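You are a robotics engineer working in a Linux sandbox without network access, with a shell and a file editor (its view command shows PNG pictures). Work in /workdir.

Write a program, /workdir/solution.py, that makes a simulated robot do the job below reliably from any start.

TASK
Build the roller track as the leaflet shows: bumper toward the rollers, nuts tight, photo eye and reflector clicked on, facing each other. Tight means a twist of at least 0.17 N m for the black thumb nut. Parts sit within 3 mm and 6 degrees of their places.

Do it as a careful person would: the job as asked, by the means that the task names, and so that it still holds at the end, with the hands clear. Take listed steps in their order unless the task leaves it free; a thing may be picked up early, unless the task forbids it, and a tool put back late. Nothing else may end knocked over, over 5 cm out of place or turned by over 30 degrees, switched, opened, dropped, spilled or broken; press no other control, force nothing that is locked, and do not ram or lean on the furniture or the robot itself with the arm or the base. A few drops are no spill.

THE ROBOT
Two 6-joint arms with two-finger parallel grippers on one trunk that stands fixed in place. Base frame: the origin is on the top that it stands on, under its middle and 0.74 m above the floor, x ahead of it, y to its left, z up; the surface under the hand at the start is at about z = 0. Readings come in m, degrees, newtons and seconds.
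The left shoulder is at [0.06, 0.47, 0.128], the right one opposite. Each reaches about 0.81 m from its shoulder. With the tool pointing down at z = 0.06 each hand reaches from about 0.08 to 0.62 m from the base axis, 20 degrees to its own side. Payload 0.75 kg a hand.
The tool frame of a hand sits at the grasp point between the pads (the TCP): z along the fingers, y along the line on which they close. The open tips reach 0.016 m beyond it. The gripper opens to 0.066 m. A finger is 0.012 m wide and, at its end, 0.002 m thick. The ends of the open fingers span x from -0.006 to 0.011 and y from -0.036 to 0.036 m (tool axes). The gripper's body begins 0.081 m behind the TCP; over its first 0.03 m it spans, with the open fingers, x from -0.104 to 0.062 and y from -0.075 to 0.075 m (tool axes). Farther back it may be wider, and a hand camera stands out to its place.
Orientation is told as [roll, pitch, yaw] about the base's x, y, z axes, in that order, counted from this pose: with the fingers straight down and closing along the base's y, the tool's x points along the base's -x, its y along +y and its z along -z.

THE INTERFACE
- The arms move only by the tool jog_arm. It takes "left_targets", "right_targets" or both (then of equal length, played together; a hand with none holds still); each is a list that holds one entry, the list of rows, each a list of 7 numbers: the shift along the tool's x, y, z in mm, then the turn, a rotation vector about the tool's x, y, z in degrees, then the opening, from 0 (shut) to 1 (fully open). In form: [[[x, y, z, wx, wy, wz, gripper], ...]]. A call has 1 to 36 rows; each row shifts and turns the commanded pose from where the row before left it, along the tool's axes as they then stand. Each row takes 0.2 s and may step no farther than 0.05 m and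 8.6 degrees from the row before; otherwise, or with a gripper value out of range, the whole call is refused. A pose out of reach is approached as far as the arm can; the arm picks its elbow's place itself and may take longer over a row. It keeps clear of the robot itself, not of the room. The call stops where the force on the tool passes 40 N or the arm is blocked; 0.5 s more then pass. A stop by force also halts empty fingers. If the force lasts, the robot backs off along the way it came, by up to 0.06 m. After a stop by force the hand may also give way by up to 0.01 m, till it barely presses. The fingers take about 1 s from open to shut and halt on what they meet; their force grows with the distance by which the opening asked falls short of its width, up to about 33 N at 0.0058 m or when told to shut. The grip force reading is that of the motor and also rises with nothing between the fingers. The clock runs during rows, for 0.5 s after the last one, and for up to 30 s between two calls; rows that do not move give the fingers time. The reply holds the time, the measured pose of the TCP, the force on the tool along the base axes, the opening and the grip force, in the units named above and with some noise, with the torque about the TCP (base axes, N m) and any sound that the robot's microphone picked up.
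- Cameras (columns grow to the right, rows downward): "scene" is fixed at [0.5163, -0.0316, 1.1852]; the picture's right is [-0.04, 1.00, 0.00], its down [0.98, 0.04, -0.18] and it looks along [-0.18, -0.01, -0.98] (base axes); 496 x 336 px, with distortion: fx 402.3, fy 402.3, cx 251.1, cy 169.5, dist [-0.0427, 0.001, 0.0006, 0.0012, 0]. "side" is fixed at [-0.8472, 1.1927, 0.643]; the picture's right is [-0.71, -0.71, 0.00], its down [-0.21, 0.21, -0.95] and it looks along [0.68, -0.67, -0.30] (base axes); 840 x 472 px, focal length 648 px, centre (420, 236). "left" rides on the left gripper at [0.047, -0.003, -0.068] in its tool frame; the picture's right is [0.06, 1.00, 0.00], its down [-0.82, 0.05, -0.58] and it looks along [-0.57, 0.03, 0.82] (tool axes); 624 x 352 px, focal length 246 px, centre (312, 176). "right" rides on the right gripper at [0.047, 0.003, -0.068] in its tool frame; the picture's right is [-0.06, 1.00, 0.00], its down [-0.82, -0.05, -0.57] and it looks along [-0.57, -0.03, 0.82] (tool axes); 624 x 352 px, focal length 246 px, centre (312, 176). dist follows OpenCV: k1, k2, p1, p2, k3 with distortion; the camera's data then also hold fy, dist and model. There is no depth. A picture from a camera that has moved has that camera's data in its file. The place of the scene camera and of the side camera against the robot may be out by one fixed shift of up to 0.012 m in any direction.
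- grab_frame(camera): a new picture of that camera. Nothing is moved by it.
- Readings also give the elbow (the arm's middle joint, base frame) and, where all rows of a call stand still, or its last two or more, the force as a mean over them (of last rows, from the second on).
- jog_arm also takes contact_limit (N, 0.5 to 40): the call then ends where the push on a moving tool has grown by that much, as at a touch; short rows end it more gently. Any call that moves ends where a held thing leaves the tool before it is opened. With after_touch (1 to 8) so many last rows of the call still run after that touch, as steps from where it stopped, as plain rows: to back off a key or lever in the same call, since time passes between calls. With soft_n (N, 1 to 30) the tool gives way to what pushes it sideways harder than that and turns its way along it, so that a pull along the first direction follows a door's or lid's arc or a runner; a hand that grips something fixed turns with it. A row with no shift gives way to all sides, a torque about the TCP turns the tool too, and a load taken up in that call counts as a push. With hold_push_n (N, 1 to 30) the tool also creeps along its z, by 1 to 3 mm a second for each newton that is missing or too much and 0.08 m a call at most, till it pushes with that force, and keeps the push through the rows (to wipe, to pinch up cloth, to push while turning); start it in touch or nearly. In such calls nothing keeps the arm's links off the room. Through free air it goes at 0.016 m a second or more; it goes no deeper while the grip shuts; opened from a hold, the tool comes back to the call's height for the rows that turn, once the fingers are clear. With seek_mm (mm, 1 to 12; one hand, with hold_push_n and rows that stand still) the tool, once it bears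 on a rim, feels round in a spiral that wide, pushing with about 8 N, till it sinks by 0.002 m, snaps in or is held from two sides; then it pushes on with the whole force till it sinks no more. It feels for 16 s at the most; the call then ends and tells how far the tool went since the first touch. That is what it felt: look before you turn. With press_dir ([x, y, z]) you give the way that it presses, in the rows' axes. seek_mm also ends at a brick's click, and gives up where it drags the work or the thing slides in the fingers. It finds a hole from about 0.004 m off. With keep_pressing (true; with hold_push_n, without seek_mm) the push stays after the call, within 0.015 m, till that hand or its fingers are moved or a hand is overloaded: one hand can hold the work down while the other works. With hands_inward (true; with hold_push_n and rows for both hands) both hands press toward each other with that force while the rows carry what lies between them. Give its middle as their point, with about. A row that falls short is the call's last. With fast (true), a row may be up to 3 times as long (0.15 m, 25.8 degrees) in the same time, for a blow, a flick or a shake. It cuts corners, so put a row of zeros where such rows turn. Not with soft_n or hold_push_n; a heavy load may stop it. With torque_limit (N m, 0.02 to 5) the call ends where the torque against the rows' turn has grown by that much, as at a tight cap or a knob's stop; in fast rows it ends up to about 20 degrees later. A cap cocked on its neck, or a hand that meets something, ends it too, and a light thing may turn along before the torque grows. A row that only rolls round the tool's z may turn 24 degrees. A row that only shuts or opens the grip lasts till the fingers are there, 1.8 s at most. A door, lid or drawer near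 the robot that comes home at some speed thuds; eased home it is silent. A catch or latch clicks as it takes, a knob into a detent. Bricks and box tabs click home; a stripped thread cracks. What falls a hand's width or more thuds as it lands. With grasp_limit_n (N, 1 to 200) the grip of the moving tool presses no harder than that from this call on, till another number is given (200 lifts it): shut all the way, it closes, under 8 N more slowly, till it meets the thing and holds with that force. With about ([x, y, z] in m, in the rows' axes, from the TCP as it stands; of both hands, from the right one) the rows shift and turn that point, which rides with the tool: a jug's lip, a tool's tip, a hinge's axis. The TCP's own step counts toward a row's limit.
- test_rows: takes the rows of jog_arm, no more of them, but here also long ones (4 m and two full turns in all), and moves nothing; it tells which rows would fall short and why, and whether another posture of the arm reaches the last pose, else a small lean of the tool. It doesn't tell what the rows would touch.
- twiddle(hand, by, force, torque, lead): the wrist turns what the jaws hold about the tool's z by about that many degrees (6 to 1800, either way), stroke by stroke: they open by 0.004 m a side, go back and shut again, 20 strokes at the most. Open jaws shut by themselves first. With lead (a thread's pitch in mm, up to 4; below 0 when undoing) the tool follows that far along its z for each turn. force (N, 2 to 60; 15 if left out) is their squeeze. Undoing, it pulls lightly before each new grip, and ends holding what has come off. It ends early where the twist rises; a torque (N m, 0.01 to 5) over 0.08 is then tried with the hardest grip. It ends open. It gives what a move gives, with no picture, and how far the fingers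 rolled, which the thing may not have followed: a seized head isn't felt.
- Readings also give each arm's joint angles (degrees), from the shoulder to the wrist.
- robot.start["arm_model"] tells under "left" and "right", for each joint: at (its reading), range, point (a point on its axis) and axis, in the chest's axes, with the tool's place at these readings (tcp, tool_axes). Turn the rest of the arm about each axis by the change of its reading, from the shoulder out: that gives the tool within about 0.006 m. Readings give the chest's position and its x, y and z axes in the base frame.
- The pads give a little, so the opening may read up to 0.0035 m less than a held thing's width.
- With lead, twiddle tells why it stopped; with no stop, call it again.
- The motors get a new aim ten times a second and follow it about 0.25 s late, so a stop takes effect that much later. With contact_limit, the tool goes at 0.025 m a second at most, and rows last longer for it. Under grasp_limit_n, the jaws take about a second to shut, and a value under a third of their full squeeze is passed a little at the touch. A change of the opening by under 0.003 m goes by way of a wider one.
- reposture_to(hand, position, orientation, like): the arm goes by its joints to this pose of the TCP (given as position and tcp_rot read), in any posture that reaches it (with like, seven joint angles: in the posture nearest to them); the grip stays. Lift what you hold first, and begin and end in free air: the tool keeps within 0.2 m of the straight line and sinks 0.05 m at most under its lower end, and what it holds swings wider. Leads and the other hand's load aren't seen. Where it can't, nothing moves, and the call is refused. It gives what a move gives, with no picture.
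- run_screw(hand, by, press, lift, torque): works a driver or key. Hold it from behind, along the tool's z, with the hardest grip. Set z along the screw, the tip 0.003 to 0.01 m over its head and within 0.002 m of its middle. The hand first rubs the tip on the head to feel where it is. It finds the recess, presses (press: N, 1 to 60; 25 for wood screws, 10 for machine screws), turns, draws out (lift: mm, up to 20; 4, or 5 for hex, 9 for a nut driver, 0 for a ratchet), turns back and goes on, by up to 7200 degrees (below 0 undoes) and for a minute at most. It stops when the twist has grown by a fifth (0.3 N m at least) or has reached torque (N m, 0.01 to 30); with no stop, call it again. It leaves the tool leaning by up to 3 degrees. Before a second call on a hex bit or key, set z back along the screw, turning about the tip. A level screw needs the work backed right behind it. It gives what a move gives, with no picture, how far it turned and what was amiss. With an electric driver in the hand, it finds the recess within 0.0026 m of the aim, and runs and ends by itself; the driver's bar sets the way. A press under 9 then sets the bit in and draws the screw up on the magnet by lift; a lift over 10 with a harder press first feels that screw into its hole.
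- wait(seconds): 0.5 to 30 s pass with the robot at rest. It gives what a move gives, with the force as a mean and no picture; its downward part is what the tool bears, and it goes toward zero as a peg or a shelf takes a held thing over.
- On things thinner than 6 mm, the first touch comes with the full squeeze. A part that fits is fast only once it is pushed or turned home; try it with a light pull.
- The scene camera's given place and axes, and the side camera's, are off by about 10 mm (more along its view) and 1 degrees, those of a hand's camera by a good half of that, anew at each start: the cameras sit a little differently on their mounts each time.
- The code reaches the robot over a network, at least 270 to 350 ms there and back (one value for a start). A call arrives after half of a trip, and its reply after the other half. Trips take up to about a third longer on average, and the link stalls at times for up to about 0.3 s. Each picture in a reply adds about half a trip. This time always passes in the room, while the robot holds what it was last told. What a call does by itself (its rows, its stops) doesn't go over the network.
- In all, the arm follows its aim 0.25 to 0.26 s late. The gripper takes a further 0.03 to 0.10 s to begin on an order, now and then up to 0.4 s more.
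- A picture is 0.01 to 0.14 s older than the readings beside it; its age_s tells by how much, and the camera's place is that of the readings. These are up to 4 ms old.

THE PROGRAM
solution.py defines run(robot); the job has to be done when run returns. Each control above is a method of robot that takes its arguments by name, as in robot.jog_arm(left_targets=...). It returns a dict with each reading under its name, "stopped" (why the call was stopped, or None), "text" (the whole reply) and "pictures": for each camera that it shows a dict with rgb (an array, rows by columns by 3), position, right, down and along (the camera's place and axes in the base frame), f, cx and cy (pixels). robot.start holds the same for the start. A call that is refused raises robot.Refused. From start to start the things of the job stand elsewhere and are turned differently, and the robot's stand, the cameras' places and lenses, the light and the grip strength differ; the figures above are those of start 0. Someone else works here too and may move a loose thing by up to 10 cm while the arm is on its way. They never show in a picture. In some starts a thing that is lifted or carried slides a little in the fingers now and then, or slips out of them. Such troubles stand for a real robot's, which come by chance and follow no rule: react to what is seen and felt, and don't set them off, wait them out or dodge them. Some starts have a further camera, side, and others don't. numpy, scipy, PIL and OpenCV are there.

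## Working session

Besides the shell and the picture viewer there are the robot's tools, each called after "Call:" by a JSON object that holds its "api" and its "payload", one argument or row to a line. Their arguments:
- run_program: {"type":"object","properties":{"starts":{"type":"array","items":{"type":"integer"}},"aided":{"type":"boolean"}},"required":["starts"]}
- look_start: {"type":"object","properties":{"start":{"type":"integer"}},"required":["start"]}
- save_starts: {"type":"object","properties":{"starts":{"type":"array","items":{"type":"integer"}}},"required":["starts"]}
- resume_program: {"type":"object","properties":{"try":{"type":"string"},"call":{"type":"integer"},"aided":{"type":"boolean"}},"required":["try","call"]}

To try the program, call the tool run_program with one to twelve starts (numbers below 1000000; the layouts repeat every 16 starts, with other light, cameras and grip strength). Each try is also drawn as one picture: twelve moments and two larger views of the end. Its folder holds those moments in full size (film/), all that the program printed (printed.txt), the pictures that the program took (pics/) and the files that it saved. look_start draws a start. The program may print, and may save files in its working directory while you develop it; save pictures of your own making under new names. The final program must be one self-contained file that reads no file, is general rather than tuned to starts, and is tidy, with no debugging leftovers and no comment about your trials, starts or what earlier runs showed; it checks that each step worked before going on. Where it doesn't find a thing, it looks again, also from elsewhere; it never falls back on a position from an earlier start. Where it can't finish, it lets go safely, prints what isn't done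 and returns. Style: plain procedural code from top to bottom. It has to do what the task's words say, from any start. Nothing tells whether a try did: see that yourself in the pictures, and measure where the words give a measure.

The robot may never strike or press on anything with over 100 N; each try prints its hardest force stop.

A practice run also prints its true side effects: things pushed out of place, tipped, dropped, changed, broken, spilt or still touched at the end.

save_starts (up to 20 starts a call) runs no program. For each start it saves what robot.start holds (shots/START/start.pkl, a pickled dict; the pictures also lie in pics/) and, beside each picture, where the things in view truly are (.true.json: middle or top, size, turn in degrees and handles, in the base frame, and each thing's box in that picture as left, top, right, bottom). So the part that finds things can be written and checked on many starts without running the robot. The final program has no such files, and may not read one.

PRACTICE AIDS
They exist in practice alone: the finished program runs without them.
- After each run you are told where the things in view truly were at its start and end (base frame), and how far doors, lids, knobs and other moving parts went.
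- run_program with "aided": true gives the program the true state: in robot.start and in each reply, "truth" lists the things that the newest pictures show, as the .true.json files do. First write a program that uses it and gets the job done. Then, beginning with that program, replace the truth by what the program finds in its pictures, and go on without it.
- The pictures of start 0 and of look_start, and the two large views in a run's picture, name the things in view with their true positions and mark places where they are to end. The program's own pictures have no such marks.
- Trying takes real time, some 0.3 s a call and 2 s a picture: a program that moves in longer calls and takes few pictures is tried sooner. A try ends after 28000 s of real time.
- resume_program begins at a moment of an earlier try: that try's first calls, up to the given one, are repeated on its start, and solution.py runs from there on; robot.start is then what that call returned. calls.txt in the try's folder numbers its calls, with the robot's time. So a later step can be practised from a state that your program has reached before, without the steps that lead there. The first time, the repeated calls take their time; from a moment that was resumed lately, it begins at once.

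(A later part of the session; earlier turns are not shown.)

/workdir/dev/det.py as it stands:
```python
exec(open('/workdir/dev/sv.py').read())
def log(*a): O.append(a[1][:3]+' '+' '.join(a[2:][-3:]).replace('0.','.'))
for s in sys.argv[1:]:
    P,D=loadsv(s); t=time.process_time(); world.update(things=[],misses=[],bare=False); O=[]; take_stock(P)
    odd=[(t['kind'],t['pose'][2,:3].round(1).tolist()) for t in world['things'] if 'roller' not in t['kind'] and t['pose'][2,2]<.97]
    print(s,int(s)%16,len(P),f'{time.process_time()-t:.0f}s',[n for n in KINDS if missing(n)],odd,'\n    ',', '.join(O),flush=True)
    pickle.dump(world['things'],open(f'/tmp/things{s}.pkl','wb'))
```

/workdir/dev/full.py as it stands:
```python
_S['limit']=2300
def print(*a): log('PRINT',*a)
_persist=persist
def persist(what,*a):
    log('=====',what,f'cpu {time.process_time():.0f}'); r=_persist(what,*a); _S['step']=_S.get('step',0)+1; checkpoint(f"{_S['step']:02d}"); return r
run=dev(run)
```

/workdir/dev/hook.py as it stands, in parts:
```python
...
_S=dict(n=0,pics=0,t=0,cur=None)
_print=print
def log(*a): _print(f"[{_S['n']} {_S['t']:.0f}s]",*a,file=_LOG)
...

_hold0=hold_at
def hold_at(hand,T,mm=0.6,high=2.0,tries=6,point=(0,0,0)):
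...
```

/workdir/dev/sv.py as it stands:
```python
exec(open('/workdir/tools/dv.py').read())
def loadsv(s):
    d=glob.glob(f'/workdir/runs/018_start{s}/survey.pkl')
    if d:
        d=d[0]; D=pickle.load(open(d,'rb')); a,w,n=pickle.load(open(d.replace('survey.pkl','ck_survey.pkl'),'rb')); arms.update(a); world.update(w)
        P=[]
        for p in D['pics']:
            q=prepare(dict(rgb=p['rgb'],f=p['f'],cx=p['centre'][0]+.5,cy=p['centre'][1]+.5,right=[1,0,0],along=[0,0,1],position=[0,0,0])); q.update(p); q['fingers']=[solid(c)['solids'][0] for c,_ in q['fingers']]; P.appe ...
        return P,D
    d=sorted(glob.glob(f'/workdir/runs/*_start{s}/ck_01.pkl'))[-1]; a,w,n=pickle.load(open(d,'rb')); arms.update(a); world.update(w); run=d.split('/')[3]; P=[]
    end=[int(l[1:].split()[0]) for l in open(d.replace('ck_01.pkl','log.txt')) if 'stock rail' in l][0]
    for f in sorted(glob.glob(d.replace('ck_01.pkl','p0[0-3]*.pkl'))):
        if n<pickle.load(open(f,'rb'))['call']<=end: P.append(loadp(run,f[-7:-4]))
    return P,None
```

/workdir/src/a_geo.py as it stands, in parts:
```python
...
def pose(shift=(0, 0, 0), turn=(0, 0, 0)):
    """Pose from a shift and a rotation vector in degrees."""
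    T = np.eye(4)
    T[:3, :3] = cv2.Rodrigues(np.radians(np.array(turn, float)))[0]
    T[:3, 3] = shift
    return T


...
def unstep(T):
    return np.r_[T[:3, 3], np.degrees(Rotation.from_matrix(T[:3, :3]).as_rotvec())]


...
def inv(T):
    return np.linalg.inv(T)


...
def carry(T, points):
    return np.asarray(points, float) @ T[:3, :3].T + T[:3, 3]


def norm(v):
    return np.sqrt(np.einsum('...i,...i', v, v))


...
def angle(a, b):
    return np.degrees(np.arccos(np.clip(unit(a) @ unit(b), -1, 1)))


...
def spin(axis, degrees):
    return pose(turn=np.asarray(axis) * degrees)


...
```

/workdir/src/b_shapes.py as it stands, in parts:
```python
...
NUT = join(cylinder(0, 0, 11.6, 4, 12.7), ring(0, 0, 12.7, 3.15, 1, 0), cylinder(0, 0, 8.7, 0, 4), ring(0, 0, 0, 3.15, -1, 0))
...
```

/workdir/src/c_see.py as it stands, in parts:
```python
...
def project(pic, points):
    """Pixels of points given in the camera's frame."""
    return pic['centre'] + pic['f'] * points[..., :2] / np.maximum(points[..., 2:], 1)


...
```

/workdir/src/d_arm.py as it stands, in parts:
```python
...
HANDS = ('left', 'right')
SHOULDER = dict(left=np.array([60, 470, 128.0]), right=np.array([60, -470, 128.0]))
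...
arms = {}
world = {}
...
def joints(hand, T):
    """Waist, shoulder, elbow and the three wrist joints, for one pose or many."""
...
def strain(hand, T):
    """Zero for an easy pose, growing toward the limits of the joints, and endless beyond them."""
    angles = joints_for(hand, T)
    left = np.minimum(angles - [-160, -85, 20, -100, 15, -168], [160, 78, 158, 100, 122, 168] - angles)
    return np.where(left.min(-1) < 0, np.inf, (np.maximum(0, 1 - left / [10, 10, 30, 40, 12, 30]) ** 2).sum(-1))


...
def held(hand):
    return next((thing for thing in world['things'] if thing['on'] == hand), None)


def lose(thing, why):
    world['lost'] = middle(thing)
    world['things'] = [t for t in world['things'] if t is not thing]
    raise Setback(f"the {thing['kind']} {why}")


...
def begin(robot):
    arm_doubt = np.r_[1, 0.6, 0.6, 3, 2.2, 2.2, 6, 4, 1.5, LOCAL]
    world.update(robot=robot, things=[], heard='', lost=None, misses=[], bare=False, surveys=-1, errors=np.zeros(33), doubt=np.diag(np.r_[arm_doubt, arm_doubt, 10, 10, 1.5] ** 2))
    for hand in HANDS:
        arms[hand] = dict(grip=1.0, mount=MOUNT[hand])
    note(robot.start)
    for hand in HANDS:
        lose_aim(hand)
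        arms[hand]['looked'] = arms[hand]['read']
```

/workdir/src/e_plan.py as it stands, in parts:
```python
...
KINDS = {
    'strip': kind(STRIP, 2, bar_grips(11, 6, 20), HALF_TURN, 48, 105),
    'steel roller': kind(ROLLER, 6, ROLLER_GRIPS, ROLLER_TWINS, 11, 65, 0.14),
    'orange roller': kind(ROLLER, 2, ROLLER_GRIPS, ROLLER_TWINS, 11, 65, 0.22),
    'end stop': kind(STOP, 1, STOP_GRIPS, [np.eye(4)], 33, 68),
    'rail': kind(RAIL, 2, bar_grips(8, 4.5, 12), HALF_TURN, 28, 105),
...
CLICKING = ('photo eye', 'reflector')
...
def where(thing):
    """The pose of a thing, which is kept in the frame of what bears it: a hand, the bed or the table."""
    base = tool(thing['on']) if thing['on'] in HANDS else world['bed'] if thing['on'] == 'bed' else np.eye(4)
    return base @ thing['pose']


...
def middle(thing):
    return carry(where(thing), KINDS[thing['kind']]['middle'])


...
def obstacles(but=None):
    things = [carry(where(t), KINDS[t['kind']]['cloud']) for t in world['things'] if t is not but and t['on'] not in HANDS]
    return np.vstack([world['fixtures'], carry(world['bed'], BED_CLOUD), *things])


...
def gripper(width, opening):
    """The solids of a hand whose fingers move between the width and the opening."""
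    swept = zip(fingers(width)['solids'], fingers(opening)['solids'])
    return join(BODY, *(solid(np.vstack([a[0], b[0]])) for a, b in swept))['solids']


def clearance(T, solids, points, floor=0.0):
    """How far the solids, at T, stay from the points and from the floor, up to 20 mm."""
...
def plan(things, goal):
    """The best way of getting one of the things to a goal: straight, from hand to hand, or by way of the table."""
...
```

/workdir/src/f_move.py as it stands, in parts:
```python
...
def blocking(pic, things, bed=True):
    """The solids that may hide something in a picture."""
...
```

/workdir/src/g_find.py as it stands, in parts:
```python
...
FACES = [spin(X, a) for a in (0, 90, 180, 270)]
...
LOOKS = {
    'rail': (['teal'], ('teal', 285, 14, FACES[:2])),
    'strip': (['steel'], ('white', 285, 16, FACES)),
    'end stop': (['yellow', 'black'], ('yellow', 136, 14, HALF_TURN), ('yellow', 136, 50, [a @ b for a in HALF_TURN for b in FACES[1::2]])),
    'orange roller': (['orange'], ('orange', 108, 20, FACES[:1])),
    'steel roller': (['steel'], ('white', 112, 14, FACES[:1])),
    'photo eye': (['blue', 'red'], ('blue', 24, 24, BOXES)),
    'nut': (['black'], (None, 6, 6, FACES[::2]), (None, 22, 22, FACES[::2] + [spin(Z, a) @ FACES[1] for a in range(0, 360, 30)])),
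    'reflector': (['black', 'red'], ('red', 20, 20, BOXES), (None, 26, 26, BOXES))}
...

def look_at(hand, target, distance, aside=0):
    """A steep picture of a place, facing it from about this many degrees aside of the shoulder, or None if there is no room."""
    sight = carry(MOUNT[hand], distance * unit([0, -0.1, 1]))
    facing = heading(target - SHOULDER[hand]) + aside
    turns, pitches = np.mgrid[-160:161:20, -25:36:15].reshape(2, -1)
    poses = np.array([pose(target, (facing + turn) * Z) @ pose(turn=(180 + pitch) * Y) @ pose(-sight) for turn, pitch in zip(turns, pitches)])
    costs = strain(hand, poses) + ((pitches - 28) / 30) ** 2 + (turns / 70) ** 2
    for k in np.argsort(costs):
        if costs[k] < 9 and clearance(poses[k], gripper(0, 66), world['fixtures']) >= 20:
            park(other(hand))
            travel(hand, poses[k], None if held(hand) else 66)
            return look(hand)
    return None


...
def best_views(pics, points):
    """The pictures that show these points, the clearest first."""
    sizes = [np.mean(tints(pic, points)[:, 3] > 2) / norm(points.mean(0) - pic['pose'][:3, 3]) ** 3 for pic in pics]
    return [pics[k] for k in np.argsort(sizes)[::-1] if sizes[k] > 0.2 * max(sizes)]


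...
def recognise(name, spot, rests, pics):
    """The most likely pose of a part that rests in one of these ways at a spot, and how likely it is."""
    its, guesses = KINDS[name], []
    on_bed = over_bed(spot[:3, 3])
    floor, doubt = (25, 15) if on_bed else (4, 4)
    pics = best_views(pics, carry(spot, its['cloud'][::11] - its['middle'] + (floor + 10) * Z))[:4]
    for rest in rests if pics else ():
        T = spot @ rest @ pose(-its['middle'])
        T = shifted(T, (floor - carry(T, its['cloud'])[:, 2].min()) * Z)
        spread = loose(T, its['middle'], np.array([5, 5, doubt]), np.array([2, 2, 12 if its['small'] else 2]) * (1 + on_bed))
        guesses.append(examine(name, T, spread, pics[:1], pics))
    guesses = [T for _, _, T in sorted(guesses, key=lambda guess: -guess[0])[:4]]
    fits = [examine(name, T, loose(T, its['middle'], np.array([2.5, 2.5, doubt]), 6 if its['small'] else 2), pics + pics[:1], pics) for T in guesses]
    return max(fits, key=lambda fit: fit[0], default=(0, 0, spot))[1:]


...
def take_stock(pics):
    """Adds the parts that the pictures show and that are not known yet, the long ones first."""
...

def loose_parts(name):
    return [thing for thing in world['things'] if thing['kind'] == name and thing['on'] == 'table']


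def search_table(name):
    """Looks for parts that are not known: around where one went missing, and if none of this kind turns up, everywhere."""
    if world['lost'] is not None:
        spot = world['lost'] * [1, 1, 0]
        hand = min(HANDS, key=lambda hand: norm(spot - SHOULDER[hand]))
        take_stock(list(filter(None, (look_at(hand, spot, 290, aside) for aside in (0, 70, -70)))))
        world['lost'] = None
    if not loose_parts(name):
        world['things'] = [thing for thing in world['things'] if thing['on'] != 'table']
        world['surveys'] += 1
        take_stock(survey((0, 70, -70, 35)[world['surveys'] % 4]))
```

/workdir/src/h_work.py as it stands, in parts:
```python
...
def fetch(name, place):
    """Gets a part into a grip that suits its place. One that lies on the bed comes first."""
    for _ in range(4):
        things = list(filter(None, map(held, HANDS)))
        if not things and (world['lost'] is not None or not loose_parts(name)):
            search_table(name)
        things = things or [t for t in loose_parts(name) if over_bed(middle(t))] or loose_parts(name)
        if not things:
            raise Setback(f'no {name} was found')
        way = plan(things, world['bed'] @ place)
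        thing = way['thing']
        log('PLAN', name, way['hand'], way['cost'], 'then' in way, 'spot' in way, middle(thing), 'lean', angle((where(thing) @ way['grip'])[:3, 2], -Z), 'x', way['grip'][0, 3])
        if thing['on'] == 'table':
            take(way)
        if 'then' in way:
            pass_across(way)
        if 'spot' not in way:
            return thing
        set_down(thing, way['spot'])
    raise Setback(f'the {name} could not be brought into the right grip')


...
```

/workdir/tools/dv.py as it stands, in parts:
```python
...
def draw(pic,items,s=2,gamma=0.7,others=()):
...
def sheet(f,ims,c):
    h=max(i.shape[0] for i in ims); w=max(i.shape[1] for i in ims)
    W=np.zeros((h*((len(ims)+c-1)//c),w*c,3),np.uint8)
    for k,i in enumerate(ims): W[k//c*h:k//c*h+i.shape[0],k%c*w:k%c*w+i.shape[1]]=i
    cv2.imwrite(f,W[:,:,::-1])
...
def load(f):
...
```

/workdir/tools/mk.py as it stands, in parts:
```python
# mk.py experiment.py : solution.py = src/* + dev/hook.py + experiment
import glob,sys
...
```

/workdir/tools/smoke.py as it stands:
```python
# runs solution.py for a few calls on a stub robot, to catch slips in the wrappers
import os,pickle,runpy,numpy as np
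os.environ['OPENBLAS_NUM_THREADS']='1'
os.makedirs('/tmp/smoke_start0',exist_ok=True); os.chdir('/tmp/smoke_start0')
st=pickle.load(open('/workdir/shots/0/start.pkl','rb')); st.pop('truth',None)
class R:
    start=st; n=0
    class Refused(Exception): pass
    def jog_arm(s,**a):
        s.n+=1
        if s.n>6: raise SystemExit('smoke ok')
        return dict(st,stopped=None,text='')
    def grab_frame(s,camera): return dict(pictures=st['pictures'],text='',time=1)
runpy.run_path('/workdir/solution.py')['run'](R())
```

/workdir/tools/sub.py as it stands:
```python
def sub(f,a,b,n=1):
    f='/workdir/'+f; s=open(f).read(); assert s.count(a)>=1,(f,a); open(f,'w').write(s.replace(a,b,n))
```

View /workdir/v/a.png

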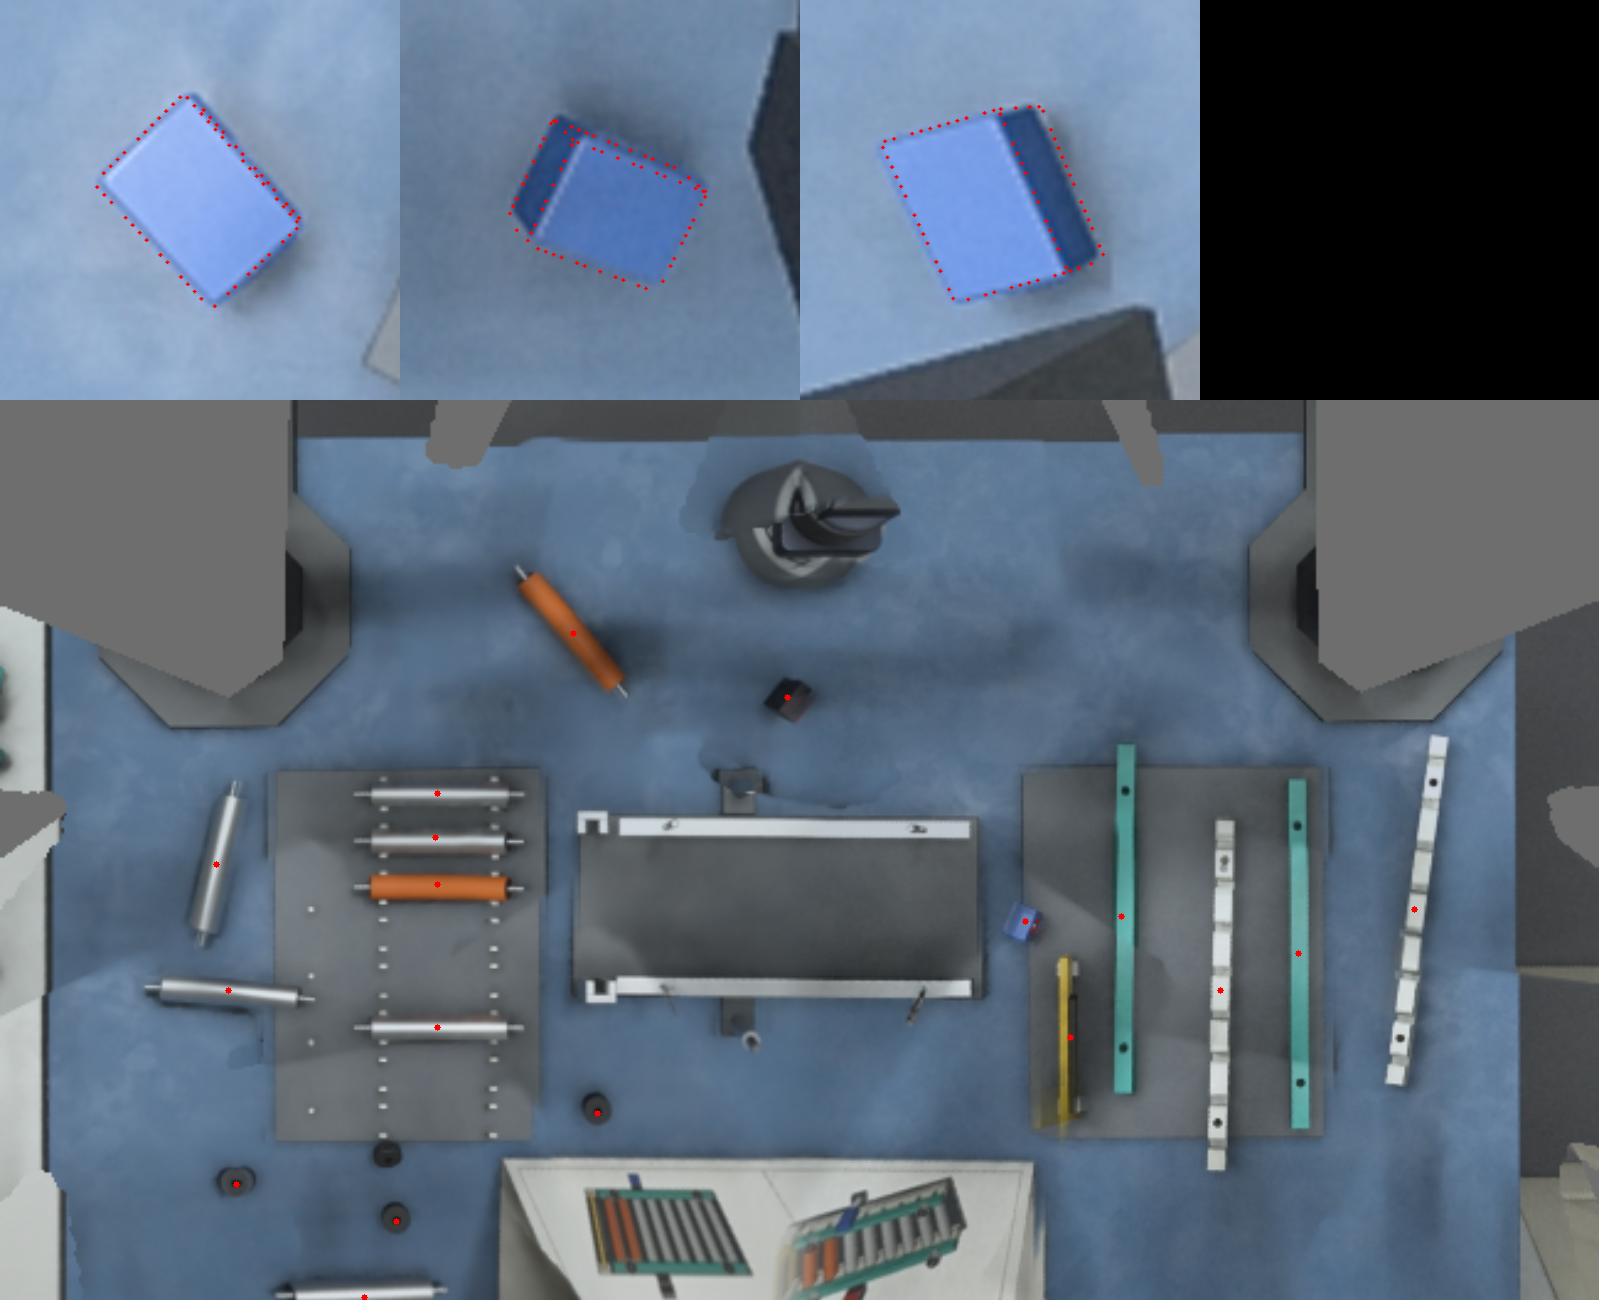

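```bash
cd /workdir && cat > /tmp/v.py <<'E'
exec(open('/workdir/dev/sv.py').read())
ims=[]
def crops(P,pt,T=None,n=3):
    for p in best_views(P,pt+KINDS['nut']['cloud'])[:n]:
        u,v=project(p,carry(inv(p['pose']),pt)); im=draw(p,[(NUT,T)] if T is not None else [],7,0.5); u=int(np.clip(u*7-130,0,624*7-260)); v=int(np.clip(v*7-130,0,352*7-260)); ims.append(im[v:v+260,u:u+260].copy())
P,D=loadsv(51); crops(P,np.array([515,-335,8]),None,6)
while len(ims)%6: ims.append(ims[0]*0)
for s in ('52',):
    P,D=loadsv(s); th=pickle.load(open(f'/tmp/things{s}.pkl','rb'))
    for t in th:
        if t['kind']=='nut': print(middle(t),angle(t['pose'][:3,2],Z),t['score']); crops(P,middle(t),t['pose'])
sheet('v/a.png',ims,6)
for s in range(16):
    t=json.load(open(glob.glob(f'/workdir/shots/{s}/pics/*scene*.true.json')[0])); th=t['things'] if isinstance(t,dict) else t
    print(s,[(x['name'][:12],x.get('tilt'),x['centre']) for x in th if x.get('tilt',0)>2 and 'roller' not in x['name'] and 'leaflet' not in x['name']])
E
python /tmp/v.py
```

```text
[ 197.47 -373.28   15.69] 0.595496714710125 0.6760492417438739
[ 542.35 -357.56    6.52] 0.5559047487531229 0.6351041577930073
[ 277.58 -489.5     9.03] 11.76687401651898 0.6182086463676173
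[ 208.7  -449.58   16.5 ] 1.6734213951006933 0.5623289551064802
0 []
1 []
2 []
3 []
4 [('black thumb ', 16, [0.281, -0.49, 0.008])]
5 [('teal guide r', 4, [0.357, 0.483, 0.011]), ('black thumb ', 90, [0.22, -0.443, 0.011])]
6 []
7 [('teal guide r', 5, [0.346, 0.545, 0.011])]
8 []
9 []
10 []
11 []
12 []
13 []
14 [('teal guide r', 3, [0.363, 0.531, 0.011])]
15 [('white bearin', 90, [0.43, 0.467, 0.007])]
```

View /workdir/v/a.png

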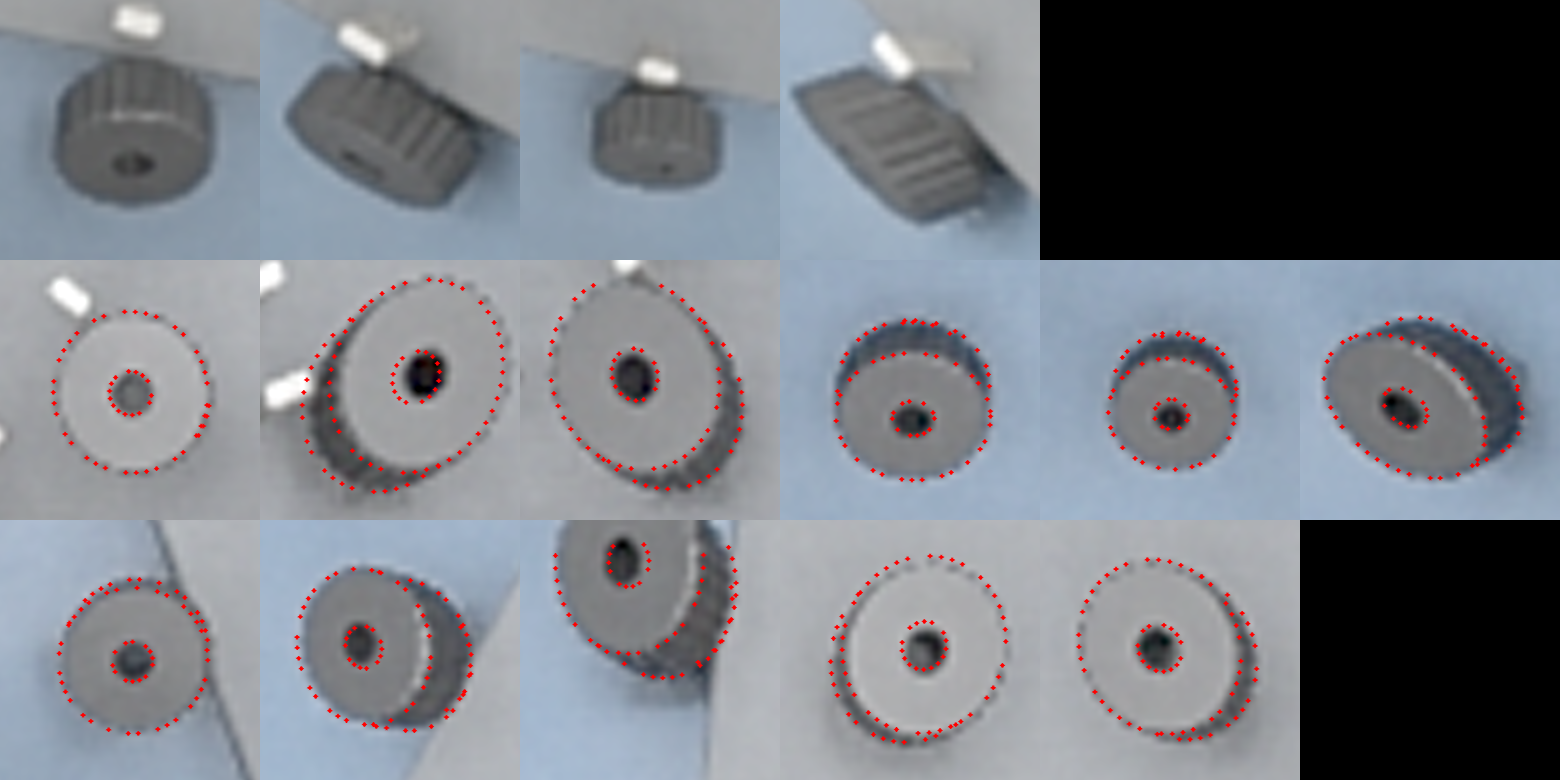

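```bash
cd /workdir && python - <<'E'
exec(open('tools/sub.py').read())
g='src/g_find.py'
sub(g,"FACES[::2] + [spin(Z, a) @ FACES[1] for a in range(0, 360, 30)]","FACES[::2] + [spin(Z, a) @ spin(X, tilt) for a in range(0, 360, 30) for tilt in (45, 90)]")
sub(g,"np.array([2, 2, 12 if its['small'] else 2]) * (1 + on_bed)","np.array([5, 5, 12] if its['small'] else [2, 2, 2]) * (1 + on_bed)")
E
(python dev/det.py 51 52 31 50 > /tmp/o1 2>&1 & python dev/det.py 53 28 32 29 > /tmp/o2 2>&1; wait; cat /tmp/o1 /tmp/o2 | grep -v rai); for s in 50 52 53; do echo == $s; egrep "PLAN|PRINT|  > |result|hover" runs/020_start$s/log.txt | cut -c1-170 | head -22; done
```

```text
51 3 20 19s [] [('nut', [-0.0, 0.6, 0.8])] 
52 4 20 22s [] [] 
31 15 20 26s [] [('strip', [0.0, -1.0, -0.0])] 
50 2 20 23s [] [('photo eye', [-1.0, 0.0, -0.1])] 
53 5 20 19s [] [('nut', [-0.0, 1.0, 0.0])] 
28 12 20 22s [] [] 
32 0 20 23s [] [] 
29 13 20 25s [] [('reflector', [1.0, -0.0, -0.0])] 
== 50
[61 139s] PLAN strip left 4.6793206110080545 True False [303.24 359.91  22.  ] lean 29.483291626244768 x -27.22871870790034
[78 184s] PRINT fit the strip: the other hand did not get the strip
[79 187s] PLAN strip left 3.943596242715662 True False [292.4    0.28 156.88] lean 60.08277421800771 x -27.22871870790034
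[99 233s] hover True [-0.47  0.34 50.34 -0.47  0.07 50.45]
[107 252s] result [-0.31 -0.17  0.36 -0.31  0.02  0.61] [-0.13 -0.07  0.05]
[107 252s] PRINT fit the strip: no grip suits the strip
[110 258s] PRINT fit the strip: no grip suits the strip
[112 261s] PRINT fit the strip: no grip suits the strip
[114 264s] PRINT fit the strip: no grip suits the strip
[116 267s] PRINT fit the strip: no grip suits the strip
[118 270s] PRINT fit the strip: no grip suits the strip
[120 274s] PRINT fit the strip: no grip suits the strip
[122 277s] PRINT fit the strip: no grip suits the strip
[123 285s] PRINT Not done: fit the strip; fit the steel roller; fit the steel roller; fit the steel roller; fit the steel roller; fit the steel roller; fit the steel roll
== 52
[61 133s] PLAN strip left 0.8483667435056581 False False [302.95 252.05  17.44] lean 7.413054916951887 x -33.13263836580936
[78 168s] hover False [-0.35 -0.51 49.93 -0.35 -0.7  49.82]
[86 187s] result [-0.31 -0.02  0.75 -0.31 -0.08  0.34] [-0.33  0.11 -0.02]
[86 187s] PLAN strip left 4.823883481055542 True False [378.89 439.16   9.75] lean 37.82719851516902 x 43.626344979007996
[113 259s] hover True [-0.36  0.21 50.33 -0.36  0.18 50.17]
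[121 275s] hover True [-0.2  -0.41 53.14 -0.2  -0.08 53.87]
[131 295s] hover True [ 0.03 -0.25 51.41  0.03  0.06 51.43]
[139 309s] result [2.26 0.89 6.2  2.28 0.55 3.72] [-0.27  0.67  0.1 ]
[139 309s] PRINT fit the strip: the strip does not sit in its place
[141 312s] PLAN strip right 0.11118949345425874 False False [199.19 -54.2   33.06] lean 0.7273794283247672 x 3.1999999999936
[155 334s] hover True [ 0.3   0.37 51.36  0.3  -0.   50.43]
[163 350s] hover True [ 0.26  0.44 51.5   0.26  0.15 50.67]
[171 370s] result [ 0.54  0.13  0.73  0.54 -0.43  1.11] [ 0.45 -0.1   0.15]
[171 370s] PLAN steel roller right 0.14510171102007208 False False [ 321.54 -586.41   11.42] lean 2.1063117968696674 x 16.8000000000064
[187 410s] hover True [ 0.25 -0.11 14.42  0.37 -0.11 14.11]
[198 431s] hover False [ 0.51  0.35 13.4   0.4   0.35 13.71]
[207 448s] hover True [-0.12 -0.14 14.99 -0.34 -0.14 15.3 ]
[212 462s] PRINT fit the steel roller: the steel roller does not go in
[214 466s] PLAN steel roller right 1.0087245434738663 False False [264.18  69.88 128.73] lean 15.427685765509693 x 16.8000000000064
[221 477s] hover True [ 0.41 -0.07 14.16  0.52 -0.07 14.15]
[229 493s] hover True [ 0.29 -0.06 13.41  0.57 -0.07 13.79]
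[240 514s] hover False [ 1.36  0.65 13.94  1.31  0.65 13.63]
== 53
[61 140s] PLAN strip left 0.8025204276864651 False False [354.66 278.48  18.42] lean 7.87427668434634 x 33.13263836580936
[79 177s] hover False [-0.04  0.3  48.86 -0.04  0.05 49.09]
[85 187s] result [-0.31  0.09  0.46 -0.31 -0.2   0.82] [-0.15 -0.1   0.08]
[85 187s] PLAN strip left 4.704853221989797 True False [357.94 322.19  19.26] lean 29.902488182651236 x 27.22871870790034
[100 234s] PRINT fit the strip: the other hand did not get the strip
[101 236s] PLAN strip left 3.9654683232097248 True False [290.65  -1.69 156.05] lean 60.252010441580424 x 27.22871870790034
[108 254s] PRINT fit the strip: the other hand did not get the strip
[109 257s] PLAN strip left 3.9654683232432806 True False [290.13   1.68 160.22] lean 60.79434413726784 x 27.22871870790034
[116 275s] PRINT fit the strip: the other hand did not get the strip
[117 277s] PLAN strip left 3.965468323311585 True False [289.62  -1.48 166.33] lean 59.658357918479126 x 27.22871870790034
[124 295s] PRINT fit the strip: the other hand did not get the strip
[125 297s] PLAN strip left 3.9654683233466543 True False [289.58   1.65 161.8 ] lean 59.65956003616593 x 27.22871870790034
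[132 316s] PRINT fit the strip: the other hand did not get the strip
[133 318s] PLAN strip left 3.9654683233716903 True False [290.66  -0.76 163.23] lean 59.89713605644332 x 27.22871870790034
[140 336s] PRINT fit the strip: the other hand did not get the strip
[141 338s] PLAN strip left 3.9654683233974466 True False [289.21   1.13 161.52] lean 60.435234373143786 x 27.22871870790034
[148 356s] PRINT fit the strip: the other hand did not get the strip
[149 358s] PLAN strip left 3.965468323439822 True False [291.23  -1.12 164.94] lean 59.60866552102293 x 27.22871870790034
[156 376s] PRINT fit the strip: the other hand did not get the strip
[163 400s] PRINT Not done: fit the strip; fit the steel roller; fit the steel roller; fit the steel roller; fit the steel roller; fit the steel roller; fit the steel roll
```

```bash
cd /workdir && python - <<'E'
exec(open('tools/sub.py').read())
g='src/g_find.py'
sub(g,'''def look_at(hand, target, distance, aside=0):
    """A steep picture of a place, facing it from about this many degrees aside of the shoulder, or None if there is no room."""''','''def look_at(hand, target, distance, aside=0, slant=7):
    """A picture of a place, facing it from about this many degrees aside of the shoulder, or None if there is no room."""''')
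sub(g,"((pitches - 28) / 30) ** 2 + (turns / 70) ** 2","((pitches - 35 + slant) / 30) ** 2 + (turns / 70) ** 2")
sub(g,"clearance(poses[k], gripper(0, 66), world['fixtures']) >= 20","clearance(poses[k], gripper(0, 66), points) >= 20")
sub(g,"    costs = strain(hand, poses) + (","    points = obstacles()\n    costs = strain(hand, poses) + (")
sub('src/d_arm.py',"things=[], heard","things=[], bed=pose(-999 * Z), heard")
sub(g,'''def loose_parts(''','''def nearest_hand(point):
    return min(HANDS, key=lambda hand: norm(point - SHOULDER[hand]))


def inspect(thing):
    """Looks closely at a small part from three sides, and works out anew how it lies."""
    spot = middle(thing)
    pics = list(filter(None, (look_at(nearest_hand(spot), spot, 160, aside, 40) for aside in (-115, 0, 115))))
    for pic in pics:
        pic['blocking'] = blocking(pic, [t for t in world['things'] if t is not thing])
    score, T = recognise(thing['kind'], pose(spot * [1, 1, 0]), LOOKS[thing['kind']][-1][-1], pics)
    log('INSPECT', score, unstep(inv(where(thing)) @ T), T[2, :3])
    if score < 0.7 * KINDS[thing['kind']]['faint']:
        lose(thing, 'is not where it was')
    thing.update(pose=T, inspected=True)


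def loose_parts(''')
sub(g,"hand = min(HANDS, key=lambda hand: norm(spot - SHOULDER[hand]))\n        take_stock(list(filter(None, (look_at(hand, spot","take_stock(list(filter(None, (look_at(nearest_hand(spot), spot")
h='src/h_work.py'
sub(h,'''        way = plan(things, world['bed'] @ place)
''','''        if name in CLICKING and 'inspected' not in things[0]:
            inspect(things[0])
        way = plan(things, world['bed'] @ place)
''')
sub('src/e_plan.py',"HALF_TURN, 48, 105)","HALF_TURN, 48, 105, 0.45)")
sub('dev/hook.py',"_hold0=hold_at",'''_play0=play
_MV=open('moves.txt','w')
def play(hand,aims,grip=None,**o):
    a=arms[hand]; before=joints(hand,a['read']); a0=joints(hand,a['aim']); sag=a['sag'].copy(); who=sys._getframe(1).f_code.co_name+'<'+sys._getframe(2).f_code.co_name
    try: return _play0(hand,aims,grip,**o)
    finally: _print(_S['n'],_S['t'],hand,who,len(aims),int(held(hand) is not None),*np.r_[before,a0,joints(hand,aims[-1]),joints(hand,a['read']),sag,a['force']].round(3),file=_MV,flush=True)
_hold0=hold_at''')
E
python tools/mk.py dev/full.py && python tools/smoke.py
```

```text
smoke ok
```

Call:
{"api": "run_program", "payload": {
  "starts": [54,56,58,59,62,66]
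}}

```text
start 54: the program ran to its end; ended at 1152 s after 467 calls; force stops 0; side effects: none; picture: runs/021_start54/film.png
truly, at the start (base frame, m): roller track bed middle [0.338, 0.04, 0.033], turned 5.0 degrees; white bearing strip middle [0.352, 0.313, 0.018], turned 0.0 degrees; teal guide rail middle [0.352, 0.403, 0.014], turned 0.0 degrees; white bearing strip middle [0.402, 0.271, 0.018], turned 1.0 degrees; teal guide rail middle [0.352, 0.358, 0.014], turned 0.0 degrees; steel roller middle [0.066, -0.235, 0.01], turned -11.0 degrees; steel roller middle [0.26, -0.278, 0.018], turned 1.0 degrees; steel roller middle [0.25, -0.497, 0.01], turned -92.0 degrees; steel roller middle [0.147, -0.243, 0.01], turned 18.0 degrees; steel roller middle [0.412, -0.276, 0.018], turned 1.0 degrees; steel roller middle [0.488, -0.276, 0.018], turned 1.0 degrees; orange brake roller middle [0.298, -0.278, 0.018], turned 1.0 degrees; orange brake roller middle [0.45, -0.276, 0.018], turned 1.0 degrees; yellow end stop middle [0.418, 0.218, 0.034], turned -90.0 degrees; black thumb nut middle [0.372, -0.475, 0.007], turned 65.0 degrees; black thumb nut middle [0.494, -0.371, 0.015], turned 79.0 degrees
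truly, at the end (base frame, m): roller track bed middle [0.338, 0.04, 0.033], turned 5.0 degrees; white bearing strip middle [0.331, -0.026, 0.028], turned -175.0 degrees; teal guide rail middle [0.319, 0.104, 0.045], turned 5.0 degrees; white bearing strip middle [0.319, 0.105, 0.028], turned -175.0 degrees; teal guide rail middle [0.331, -0.026, 0.044], turned -175.0 degrees; steel roller middle [0.203, 0.03, 0.03], turned -175.0 degrees; steel roller middle [0.308, 0.04, 0.03], turned -175.0 degrees; steel roller middle [0.238, 0.033, 0.03], turned -175.0 degrees; steel roller middle [0.272, 0.037, 0.03], turned -175.0 degrees; steel roller middle [0.377, 0.046, 0.03], turned -175.0 degrees; steel roller middle [0.342, 0.043, 0.03], turned -175.0 degrees; orange brake roller middle [0.412, 0.048, 0.03], turned -175.0 degrees; orange brake roller middle [0.447, 0.052, 0.03], turned -175.0 degrees; yellow end stop middle [0.483, 0.053, 0.036], turned 5.0 degrees; black thumb nut middle [0.372, -0.475, 0.007], turned 65.0 degrees; black thumb nut middle [0.467, 0.051, 0.017], turned 124.0 degrees

start 56: the program ran to its end; ended at 637 s after 328 calls; force stops 0; side effects: none; picture: runs/021_start56/film.png
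truly, at the start (base frame, m): roller track bed middle [0.297, -0.017, 0.033], turned -88.0 degrees; white bearing strip middle [0.349, 0.307, 0.018], turned 1.0 degrees; teal guide rail middle [0.314, 0.478, 0.006], turned -168.0 degrees; white bearing strip middle [0.35, 0.262, 0.018], turned 1.0 degrees; teal guide rail middle [0.302, 0.371, 0.014], turned -8.0 degrees; steel roller middle [0.296, -0.511, 0.01], turned -5.0 degrees; steel roller middle [0.064, -0.26, 0.01], turned 152.0 degrees; steel roller middle [0.333, -0.294, 0.018], turned 0.0 degrees; steel roller middle [0.371, -0.294, 0.018], turned 0.0 degrees; steel roller middle [0.406, -0.522, 0.01], turned 113.0 degrees; steel roller middle [0.639, -0.39, 0.01], turned -87.0 degrees; orange brake roller middle [0.138, -0.215, 0.01], turned -180.0 degrees; orange brake roller middle [0.447, -0.294, 0.018], turned 0.0 degrees; yellow end stop middle [0.417, 0.214, 0.034], turned -89.0 degrees; black thumb nut middle [0.256, -0.349, 0.015], turned -53.0 degrees; black thumb nut middle [0.481, -0.132, 0.007], turned -21.0 degrees
truly, at the end (base frame, m): roller track bed middle [0.297, -0.017, 0.033], turned -88.0 degrees; white bearing strip middle [0.377, 0.301, 0.018], turned 1.0 degrees; teal guide rail middle [0.314, 0.478, 0.006], turned -168.0 degrees; white bearing strip middle [0.35, 0.262, 0.018], turned 1.0 degrees; teal guide rail middle [0.302, 0.371, 0.014], turned -8.0 degrees; steel roller middle [0.296, -0.511, 0.01], turned -5.0 degrees; steel roller middle [0.064, -0.26, 0.01], turned 152.0 degrees; steel roller middle [0.333, -0.294, 0.018], turned 0.0 degrees; steel roller middle [0.371, -0.294, 0.018], turned 0.0 degrees; steel roller middle [0.406, -0.522, 0.01], turned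 113.0 degrees; steel roller middle [0.639, -0.39, 0.01], turned -87.0 degrees; orange brake roller middle [0.138, -0.215, 0.01], turned -180.0 degrees; orange brake roller middle [0.447, -0.294, 0.018], turned 0.0 degrees; yellow end stop middle [0.417, 0.214, 0.034], turned -89.0 degrees; black thumb nut middle [0.256, -0.349, 0.015], turned -53.0 degrees; black thumb nut middle [0.481, -0.132, 0.007], turned -21.0 degrees

start 58: the program ran to its end; ended at 1034 s after 469 calls; force stops 0; side effects: none; picture: runs/021_start58/film.png
truly, at the start (base frame, m): roller track bed middle [0.312, -0.061, 0.033], turned -92.0 degrees; white bearing strip middle [0.432, 0.275, 0.018], turned 171.0 degrees; teal guide rail middle [0.358, 0.445, 0.006], turned -25.0 degrees; white bearing strip middle [0.352, 0.218, 0.018], turned 0.0 degrees; teal guide rail middle [0.17, 0.087, 0.006], turned 90.0 degrees; steel roller middle [0.219, -0.344, 0.018], turned 0.0 degrees; steel roller middle [0.616, -0.493, 0.01], turned -95.0 degrees; steel roller middle [0.101, -0.3, 0.01], turned 175.0 degrees; steel roller middle [0.371, -0.344, 0.018], turned 0.0 degrees; steel roller middle [0.409, -0.344, 0.018], turned 0.0 degrees; steel roller middle [0.485, -0.344, 0.018], turned 0.0 degrees; orange brake roller middle [0.295, -0.344, 0.018], turned 0.0 degrees; orange brake roller middle [0.447, -0.344, 0.018], turned 0.0 degrees; yellow end stop middle [0.418, 0.168, 0.034], turned -90.0 degrees; black thumb nut middle [0.616, -0.298, 0.007], turned -20.0 degrees; black thumb nut middle [0.294, -0.513, 0.007], turned -101.0 degrees
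truly, at the end (base frame, m): roller track bed middle [0.312, -0.061, 0.033], turned -92.0 degrees; white bearing strip middle [0.247, -0.045, 0.028], turned 88.0 degrees; teal guide rail middle [0.248, -0.046, 0.044], turned -92.0 degrees; white bearing strip middle [0.378, -0.05, 0.028], turned 88.0 degrees; teal guide rail middle [0.378, -0.05, 0.044], turned 88.0 degrees; steel roller middle [0.316, 0.006, 0.03], turned 88.0 degrees; steel roller middle [0.312, -0.099, 0.03], turned 88.0 degrees; steel roller middle [0.311, -0.065, 0.03], turned 88.0 degrees; steel roller middle [0.319, 0.076, 0.03], turned 88.0 degrees; steel roller middle [0.312, -0.029, 0.03], turned -92.0 degrees; steel roller middle [0.315, 0.041, 0.03], turned -92.0 degrees; orange brake roller middle [0.311, -0.134, 0.03], turned 88.0 degrees; orange brake roller middle [0.31, -0.169, 0.03], turned 88.0 degrees; yellow end stop middle [0.307, -0.207, 0.036], turned -92.0 degrees; black thumb nut middle [0.616, -0.298, 0.007], turned -20.0 degrees; black thumb nut middle [0.294, -0.513, 0.007], turned -101.0 degrees

start 59: the program ran to its end; ended at 1719 s after 839 calls; force stops 0; side effects: none; picture: runs/021_start59/film.png
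truly, at the start (base frame, m): roller track bed middle [0.317, -0.03, 0.033], turned -90.0 degrees; white bearing strip middle [0.352, 0.313, 0.018], turned 0.0 degrees; teal guide rail middle [0.352, 0.403, 0.014], turned 0.0 degrees; white bearing strip middle [0.352, 0.268, 0.018], turned 0.0 degrees; teal guide rail middle [0.3, 0.505, 0.006], turned 158.0 degrees; steel roller middle [0.218, -0.392, 0.018], turned -1.0 degrees; steel roller middle [0.133, -0.164, 0.01], turned -168.0 degrees; steel roller middle [0.333, -0.294, 0.018], turned 0.0 degrees; steel roller middle [0.371, -0.294, 0.018], turned 0.0 degrees; steel roller middle [0.536, -0.205, 0.01], turned -173.0 degrees; steel roller middle [0.491, -0.463, 0.015], turned 172.0 degrees; orange brake roller middle [0.295, -0.294, 0.018], turned 0.0 degrees; orange brake roller middle [0.447, -0.294, 0.018], turned 0.0 degrees; yellow end stop middle [0.418, 0.218, 0.034], turned -90.0 degrees; black thumb nut middle [0.334, -0.46, 0.007], turned 145.0 degrees; black thumb nut middle [0.563, -0.276, 0.007], turned -126.0 degrees
truly, at the end (base frame, m): roller track bed middle [0.317, -0.03, 0.033], turned -90.0 degrees; white bearing strip middle [0.382, -0.015, 0.028], turned 90.0 degrees; teal guide rail middle [0.382, -0.016, 0.044], turned 90.0 degrees; white bearing strip middle [0.251, -0.016, 0.028], turned -90.0 degrees; teal guide rail middle [0.252, -0.017, 0.044], turned 90.0 degrees; steel roller middle [0.317, 0.003, 0.03], turned 90.0 degrees; steel roller middle [0.317, -0.032, 0.03], turned -90.0 degrees; steel roller middle [0.315, 0.037, 0.03], turned -90.0 degrees; steel roller middle [0.317, 0.072, 0.03], turned 90.0 degrees; steel roller middle [0.316, -0.067, 0.03], turned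 90.0 degrees; steel roller middle [0.318, 0.108, 0.03], turned -90.0 degrees; orange brake roller middle [0.319, -0.137, 0.03], turned 90.0 degrees; orange brake roller middle [0.316, -0.102, 0.03], turned -90.0 degrees; yellow end stop middle [0.316, -0.175, 0.052], turned -90.0 degrees; black thumb nut middle [0.252, -0.122, 0.062], turned -157.0 degrees; black thumb nut middle [0.381, 0.089, 0.062], turned -142.0 degrees

start 62: the program ran to its end; ended at 470 s after 228 calls; force stops 0; side effects: none; picture: runs/021_start62/film.png
truly, at the start (base frame, m): roller track bed middle [0.315, 0.035, 0.033], turned -90.0 degrees; white bearing strip middle [0.345, 0.365, 0.018], turned 1.0 degrees; teal guide rail middle [0.363, 0.531, 0.011], turned 34.0 degrees; white bearing strip middle [0.346, 0.32, 0.018], turned 1.0 degrees; teal guide rail middle [0.344, 0.41, 0.014], turned 1.0 degrees; steel roller middle [0.219, -0.244, 0.018], turned 0.0 degrees; steel roller middle [0.09, -0.28, 0.01], turned 127.0 degrees; steel roller middle [0.081, -0.11, 0.01], turned 125.0 degrees; steel roller middle [0.647, -0.301, 0.01], turned 58.0 degrees; steel roller middle [0.409, -0.244, 0.018], turned 0.0 degrees; steel roller middle [0.477, -0.005, 0.01], turned -169.0 degrees; orange brake roller middle [0.295, -0.244, 0.018], turned 0.0 degrees; orange brake roller middle [0.465, -0.461, 0.01], turned -104.0 degrees; yellow end stop middle [0.413, 0.271, 0.034], turned -89.0 degrees; black thumb nut middle [0.344, -0.376, 0.015], turned 88.0 degrees; black thumb nut middle [0.276, -0.461, 0.007], turned -91.0 degrees
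truly, at the end (base frame, m): roller track bed middle [0.315, 0.035, 0.033], turned -90.0 degrees; white bearing strip middle [0.249, 0.049, 0.028], turned -90.0 degrees; teal guide rail middle [0.363, 0.531, 0.011], turned 34.0 degrees; white bearing strip middle [0.38, 0.048, 0.028], turned -90.0 degrees; teal guide rail middle [0.344, 0.41, 0.014], turned 1.0 degrees; steel roller middle [0.217, -0.244, 0.018], turned 0.0 degrees; steel roller middle [0.09, -0.28, 0.01], turned 127.0 degrees; steel roller middle [0.313, 0.171, 0.03], turned 90.0 degrees; steel roller middle [0.647, -0.301, 0.01], turned 58.0 degrees; steel roller middle [0.406, -0.219, 0.018], turned -4.0 degrees; steel roller middle [0.477, -0.005, 0.01], turned -169.0 degrees; orange brake roller middle [0.293, -0.244, 0.018], turned 0.0 degrees; orange brake roller middle [0.465, -0.461, 0.01], turned -104.0 degrees; yellow end stop middle [0.413, 0.271, 0.034], turned -89.0 degrees; black thumb nut middle [0.343, -0.376, 0.015], turned 88.0 degrees; black thumb nut middle [0.276, -0.461, 0.007], turned -91.0 degrees

start 66: the program ran to its end; ended at 1180 s after 536 calls; force stops 0; side effects: none; picture: runs/021_start66/film.png
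truly, at the start (base frame, m): roller track bed middle [0.28, 0.054, 0.033], turned 180.0 degrees; white bearing strip middle [0.302, 0.363, 0.018], turned 0.0 degrees; teal guide rail middle [0.309, 0.551, 0.006], turned -16.0 degrees; white bearing strip middle [0.302, 0.318, 0.018], turned 0.0 degrees; teal guide rail middle [0.342, 0.416, 0.014], turned 4.0 degrees; steel roller middle [0.025, -0.129, 0.01], turned -91.0 degrees; steel roller middle [0.354, -0.108, 0.01], turned 109.0 degrees; steel roller middle [0.283, -0.244, 0.018], turned 0.0 degrees; steel roller middle [0.462, -0.424, 0.01], turned -89.0 degrees; steel roller middle [0.359, -0.244, 0.018], turned 0.0 degrees; steel roller middle [0.435, -0.244, 0.018], turned 0.0 degrees; orange brake roller middle [0.557, -0.323, 0.01], turned 30.0 degrees; orange brake roller middle [0.397, -0.244, 0.018], turned 0.0 degrees; yellow end stop middle [0.368, 0.268, 0.034], turned -90.0 degrees; black thumb nut middle [0.271, -0.459, 0.007], turned 92.0 degrees; black thumb nut middle [0.186, -0.38, 0.015], turned -16.0 degrees
truly, at the end (base frame, m): roller track bed middle [0.28, 0.054, 0.033], turned 180.0 degrees; white bearing strip middle [0.293, -0.011, 0.028], turned 180.0 degrees; teal guide rail middle [0.294, 0.12, 0.045], turned 0.0 degrees; white bearing strip middle [0.294, 0.12, 0.028], turned 180.0 degrees; teal guide rail middle [0.293, -0.011, 0.044], turned 180.0 degrees; steel roller middle [0.417, 0.054, 0.03], turned 179.0 degrees; steel roller middle [0.277, 0.056, 0.03], turned -1.0 degrees; steel roller middle [0.382, 0.056, 0.03], turned 179.0 degrees; steel roller middle [0.242, 0.056, 0.03], turned 179.0 degrees; steel roller middle [0.347, 0.055, 0.03], turned 179.0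 degrees; steel roller middle [0.311, 0.056, 0.03], turned 179.0 degrees; orange brake roller middle [0.206, 0.057, 0.03], turned 179.0 degrees; orange brake roller middle [0.172, 0.057, 0.03], turned 179.0 degrees; yellow end stop middle [0.134, 0.055, 0.036], turned 180.0 degrees; black thumb nut middle [0.398, -0.011, 0.062], turned -114.0 degrees; black thumb nut middle [0.185, -0.396, 0.011], turned 5.0 degrees
```

```bash
cd /workdir; for s in 54 56 58 59 62 66; do echo == $s; egrep "PRINT" runs/021_start$s/log.txt | cut -c1-120 | uniq -c -f2 | head -30; grep "=====" runs/021_start$s/log.txt | tail -1; done
```

```text
== 54
      1 [253 544s] PRINT fit the steel roller: the steel roller does not sit in its place
      1 [360 741s] PRINT fit the end stop: the end stop does not go in
      1 [443 885s] PRINT fit the nut: the nut is not where it was
      7 [454 924s] PRINT fit the nut: no grip suits the nut
      1 [467 1152s] PRINT Not done: fit the nut; fit the nut; fit the nut; fit the nut; tighten the nut; tighten the nut; tighte
[466 1117s] ===== take the hands away cpu 336
== 56
      6 [99 231s] PRINT fit the strip: the strip does not go in
      1 [276 542s] PRINT fit the strip: the strip has turned in the fingers
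      1 [322 620s] PRINT fit the strip: the strip does not go in
      1 [328 637s] PRINT Not done: fit the strip; fit the strip; fit the steel roller; fit the steel roller; fit the steel rolle
[322 620s] ===== take the hands away cpu 39
== 58
      1 [226 492s] PRINT fit the steel roller: the steel roller slipped out of the fingers
      1 [227 493s] PRINT fit the steel roller: stopped in row 1 (right hand): the held thing left the tool; the commanded pose i
      1 [453 977s] PRINT fit the nut: there is no room to grip the nut
      7 [456 982s] PRINT fit the nut: no grip suits the nut
      1 [469 1034s] PRINT Not done: fit the nut; fit the nut; fit the nut; fit the nut; tighten the nut; tighten the nut; tighte
[468 1023s] ===== take the hands away cpu 109
== 59
      1 [71 174s] PRINT fit the strip: the fingers missed the strip
      1 [78 184s] PRINT fit the strip: the strip is not where it was
      2 [176 364s] PRINT fit the steel roller: the steel roller does not sit in its place
      4 [248 534s] PRINT fit the steel roller: the bed is not where it was
      2 [436 978s] PRINT fit the orange roller: the orange roller does not sit in its place
      8 [760 1580s] PRINT tighten the nut: a nut is not to be seen on its stud
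      1 [839 1719s] PRINT Not done: tighten the nut; tighten the nut; tighten the nut; tighten the nut; fit the reflector; fit t
[837 1707s] ===== take the hands away cpu 118
== 62
      1 [142 308s] PRINT fit the steel roller: the steel roller slipped out of the fingers
      7 [159 359s] PRINT fit the steel roller: the fingers missed the steel roller
      1 [228 470s] PRINT Not done: fit the steel roller; fit the steel roller; fit the steel roller; fit the steel roller; fit t
[226 460s] ===== take the hands away cpu 37
== 66
      4 [361 775s] PRINT fit the nut: the fingers missed the nut
      2 [441 972s] PRINT fit the nut: the nut is not where it was
      1 [475 1054s] PRINT fit the nut: the fingers missed the nut
      1 [478 1066s] PRINT fit the nut: stopped in row 6 (right hand): the arm was blocked (arm near the robot's body); the comma
      4 [493 1093s] PRINT fit the nut: the fingers missed the nut
      1 [536 1179s] PRINT Not done: fit the nut; fit the nut; tighten the nut; tighten the nut; tighten the nut; tighten the nut
[535 1174s] ===== take the hands away cpu 148
```

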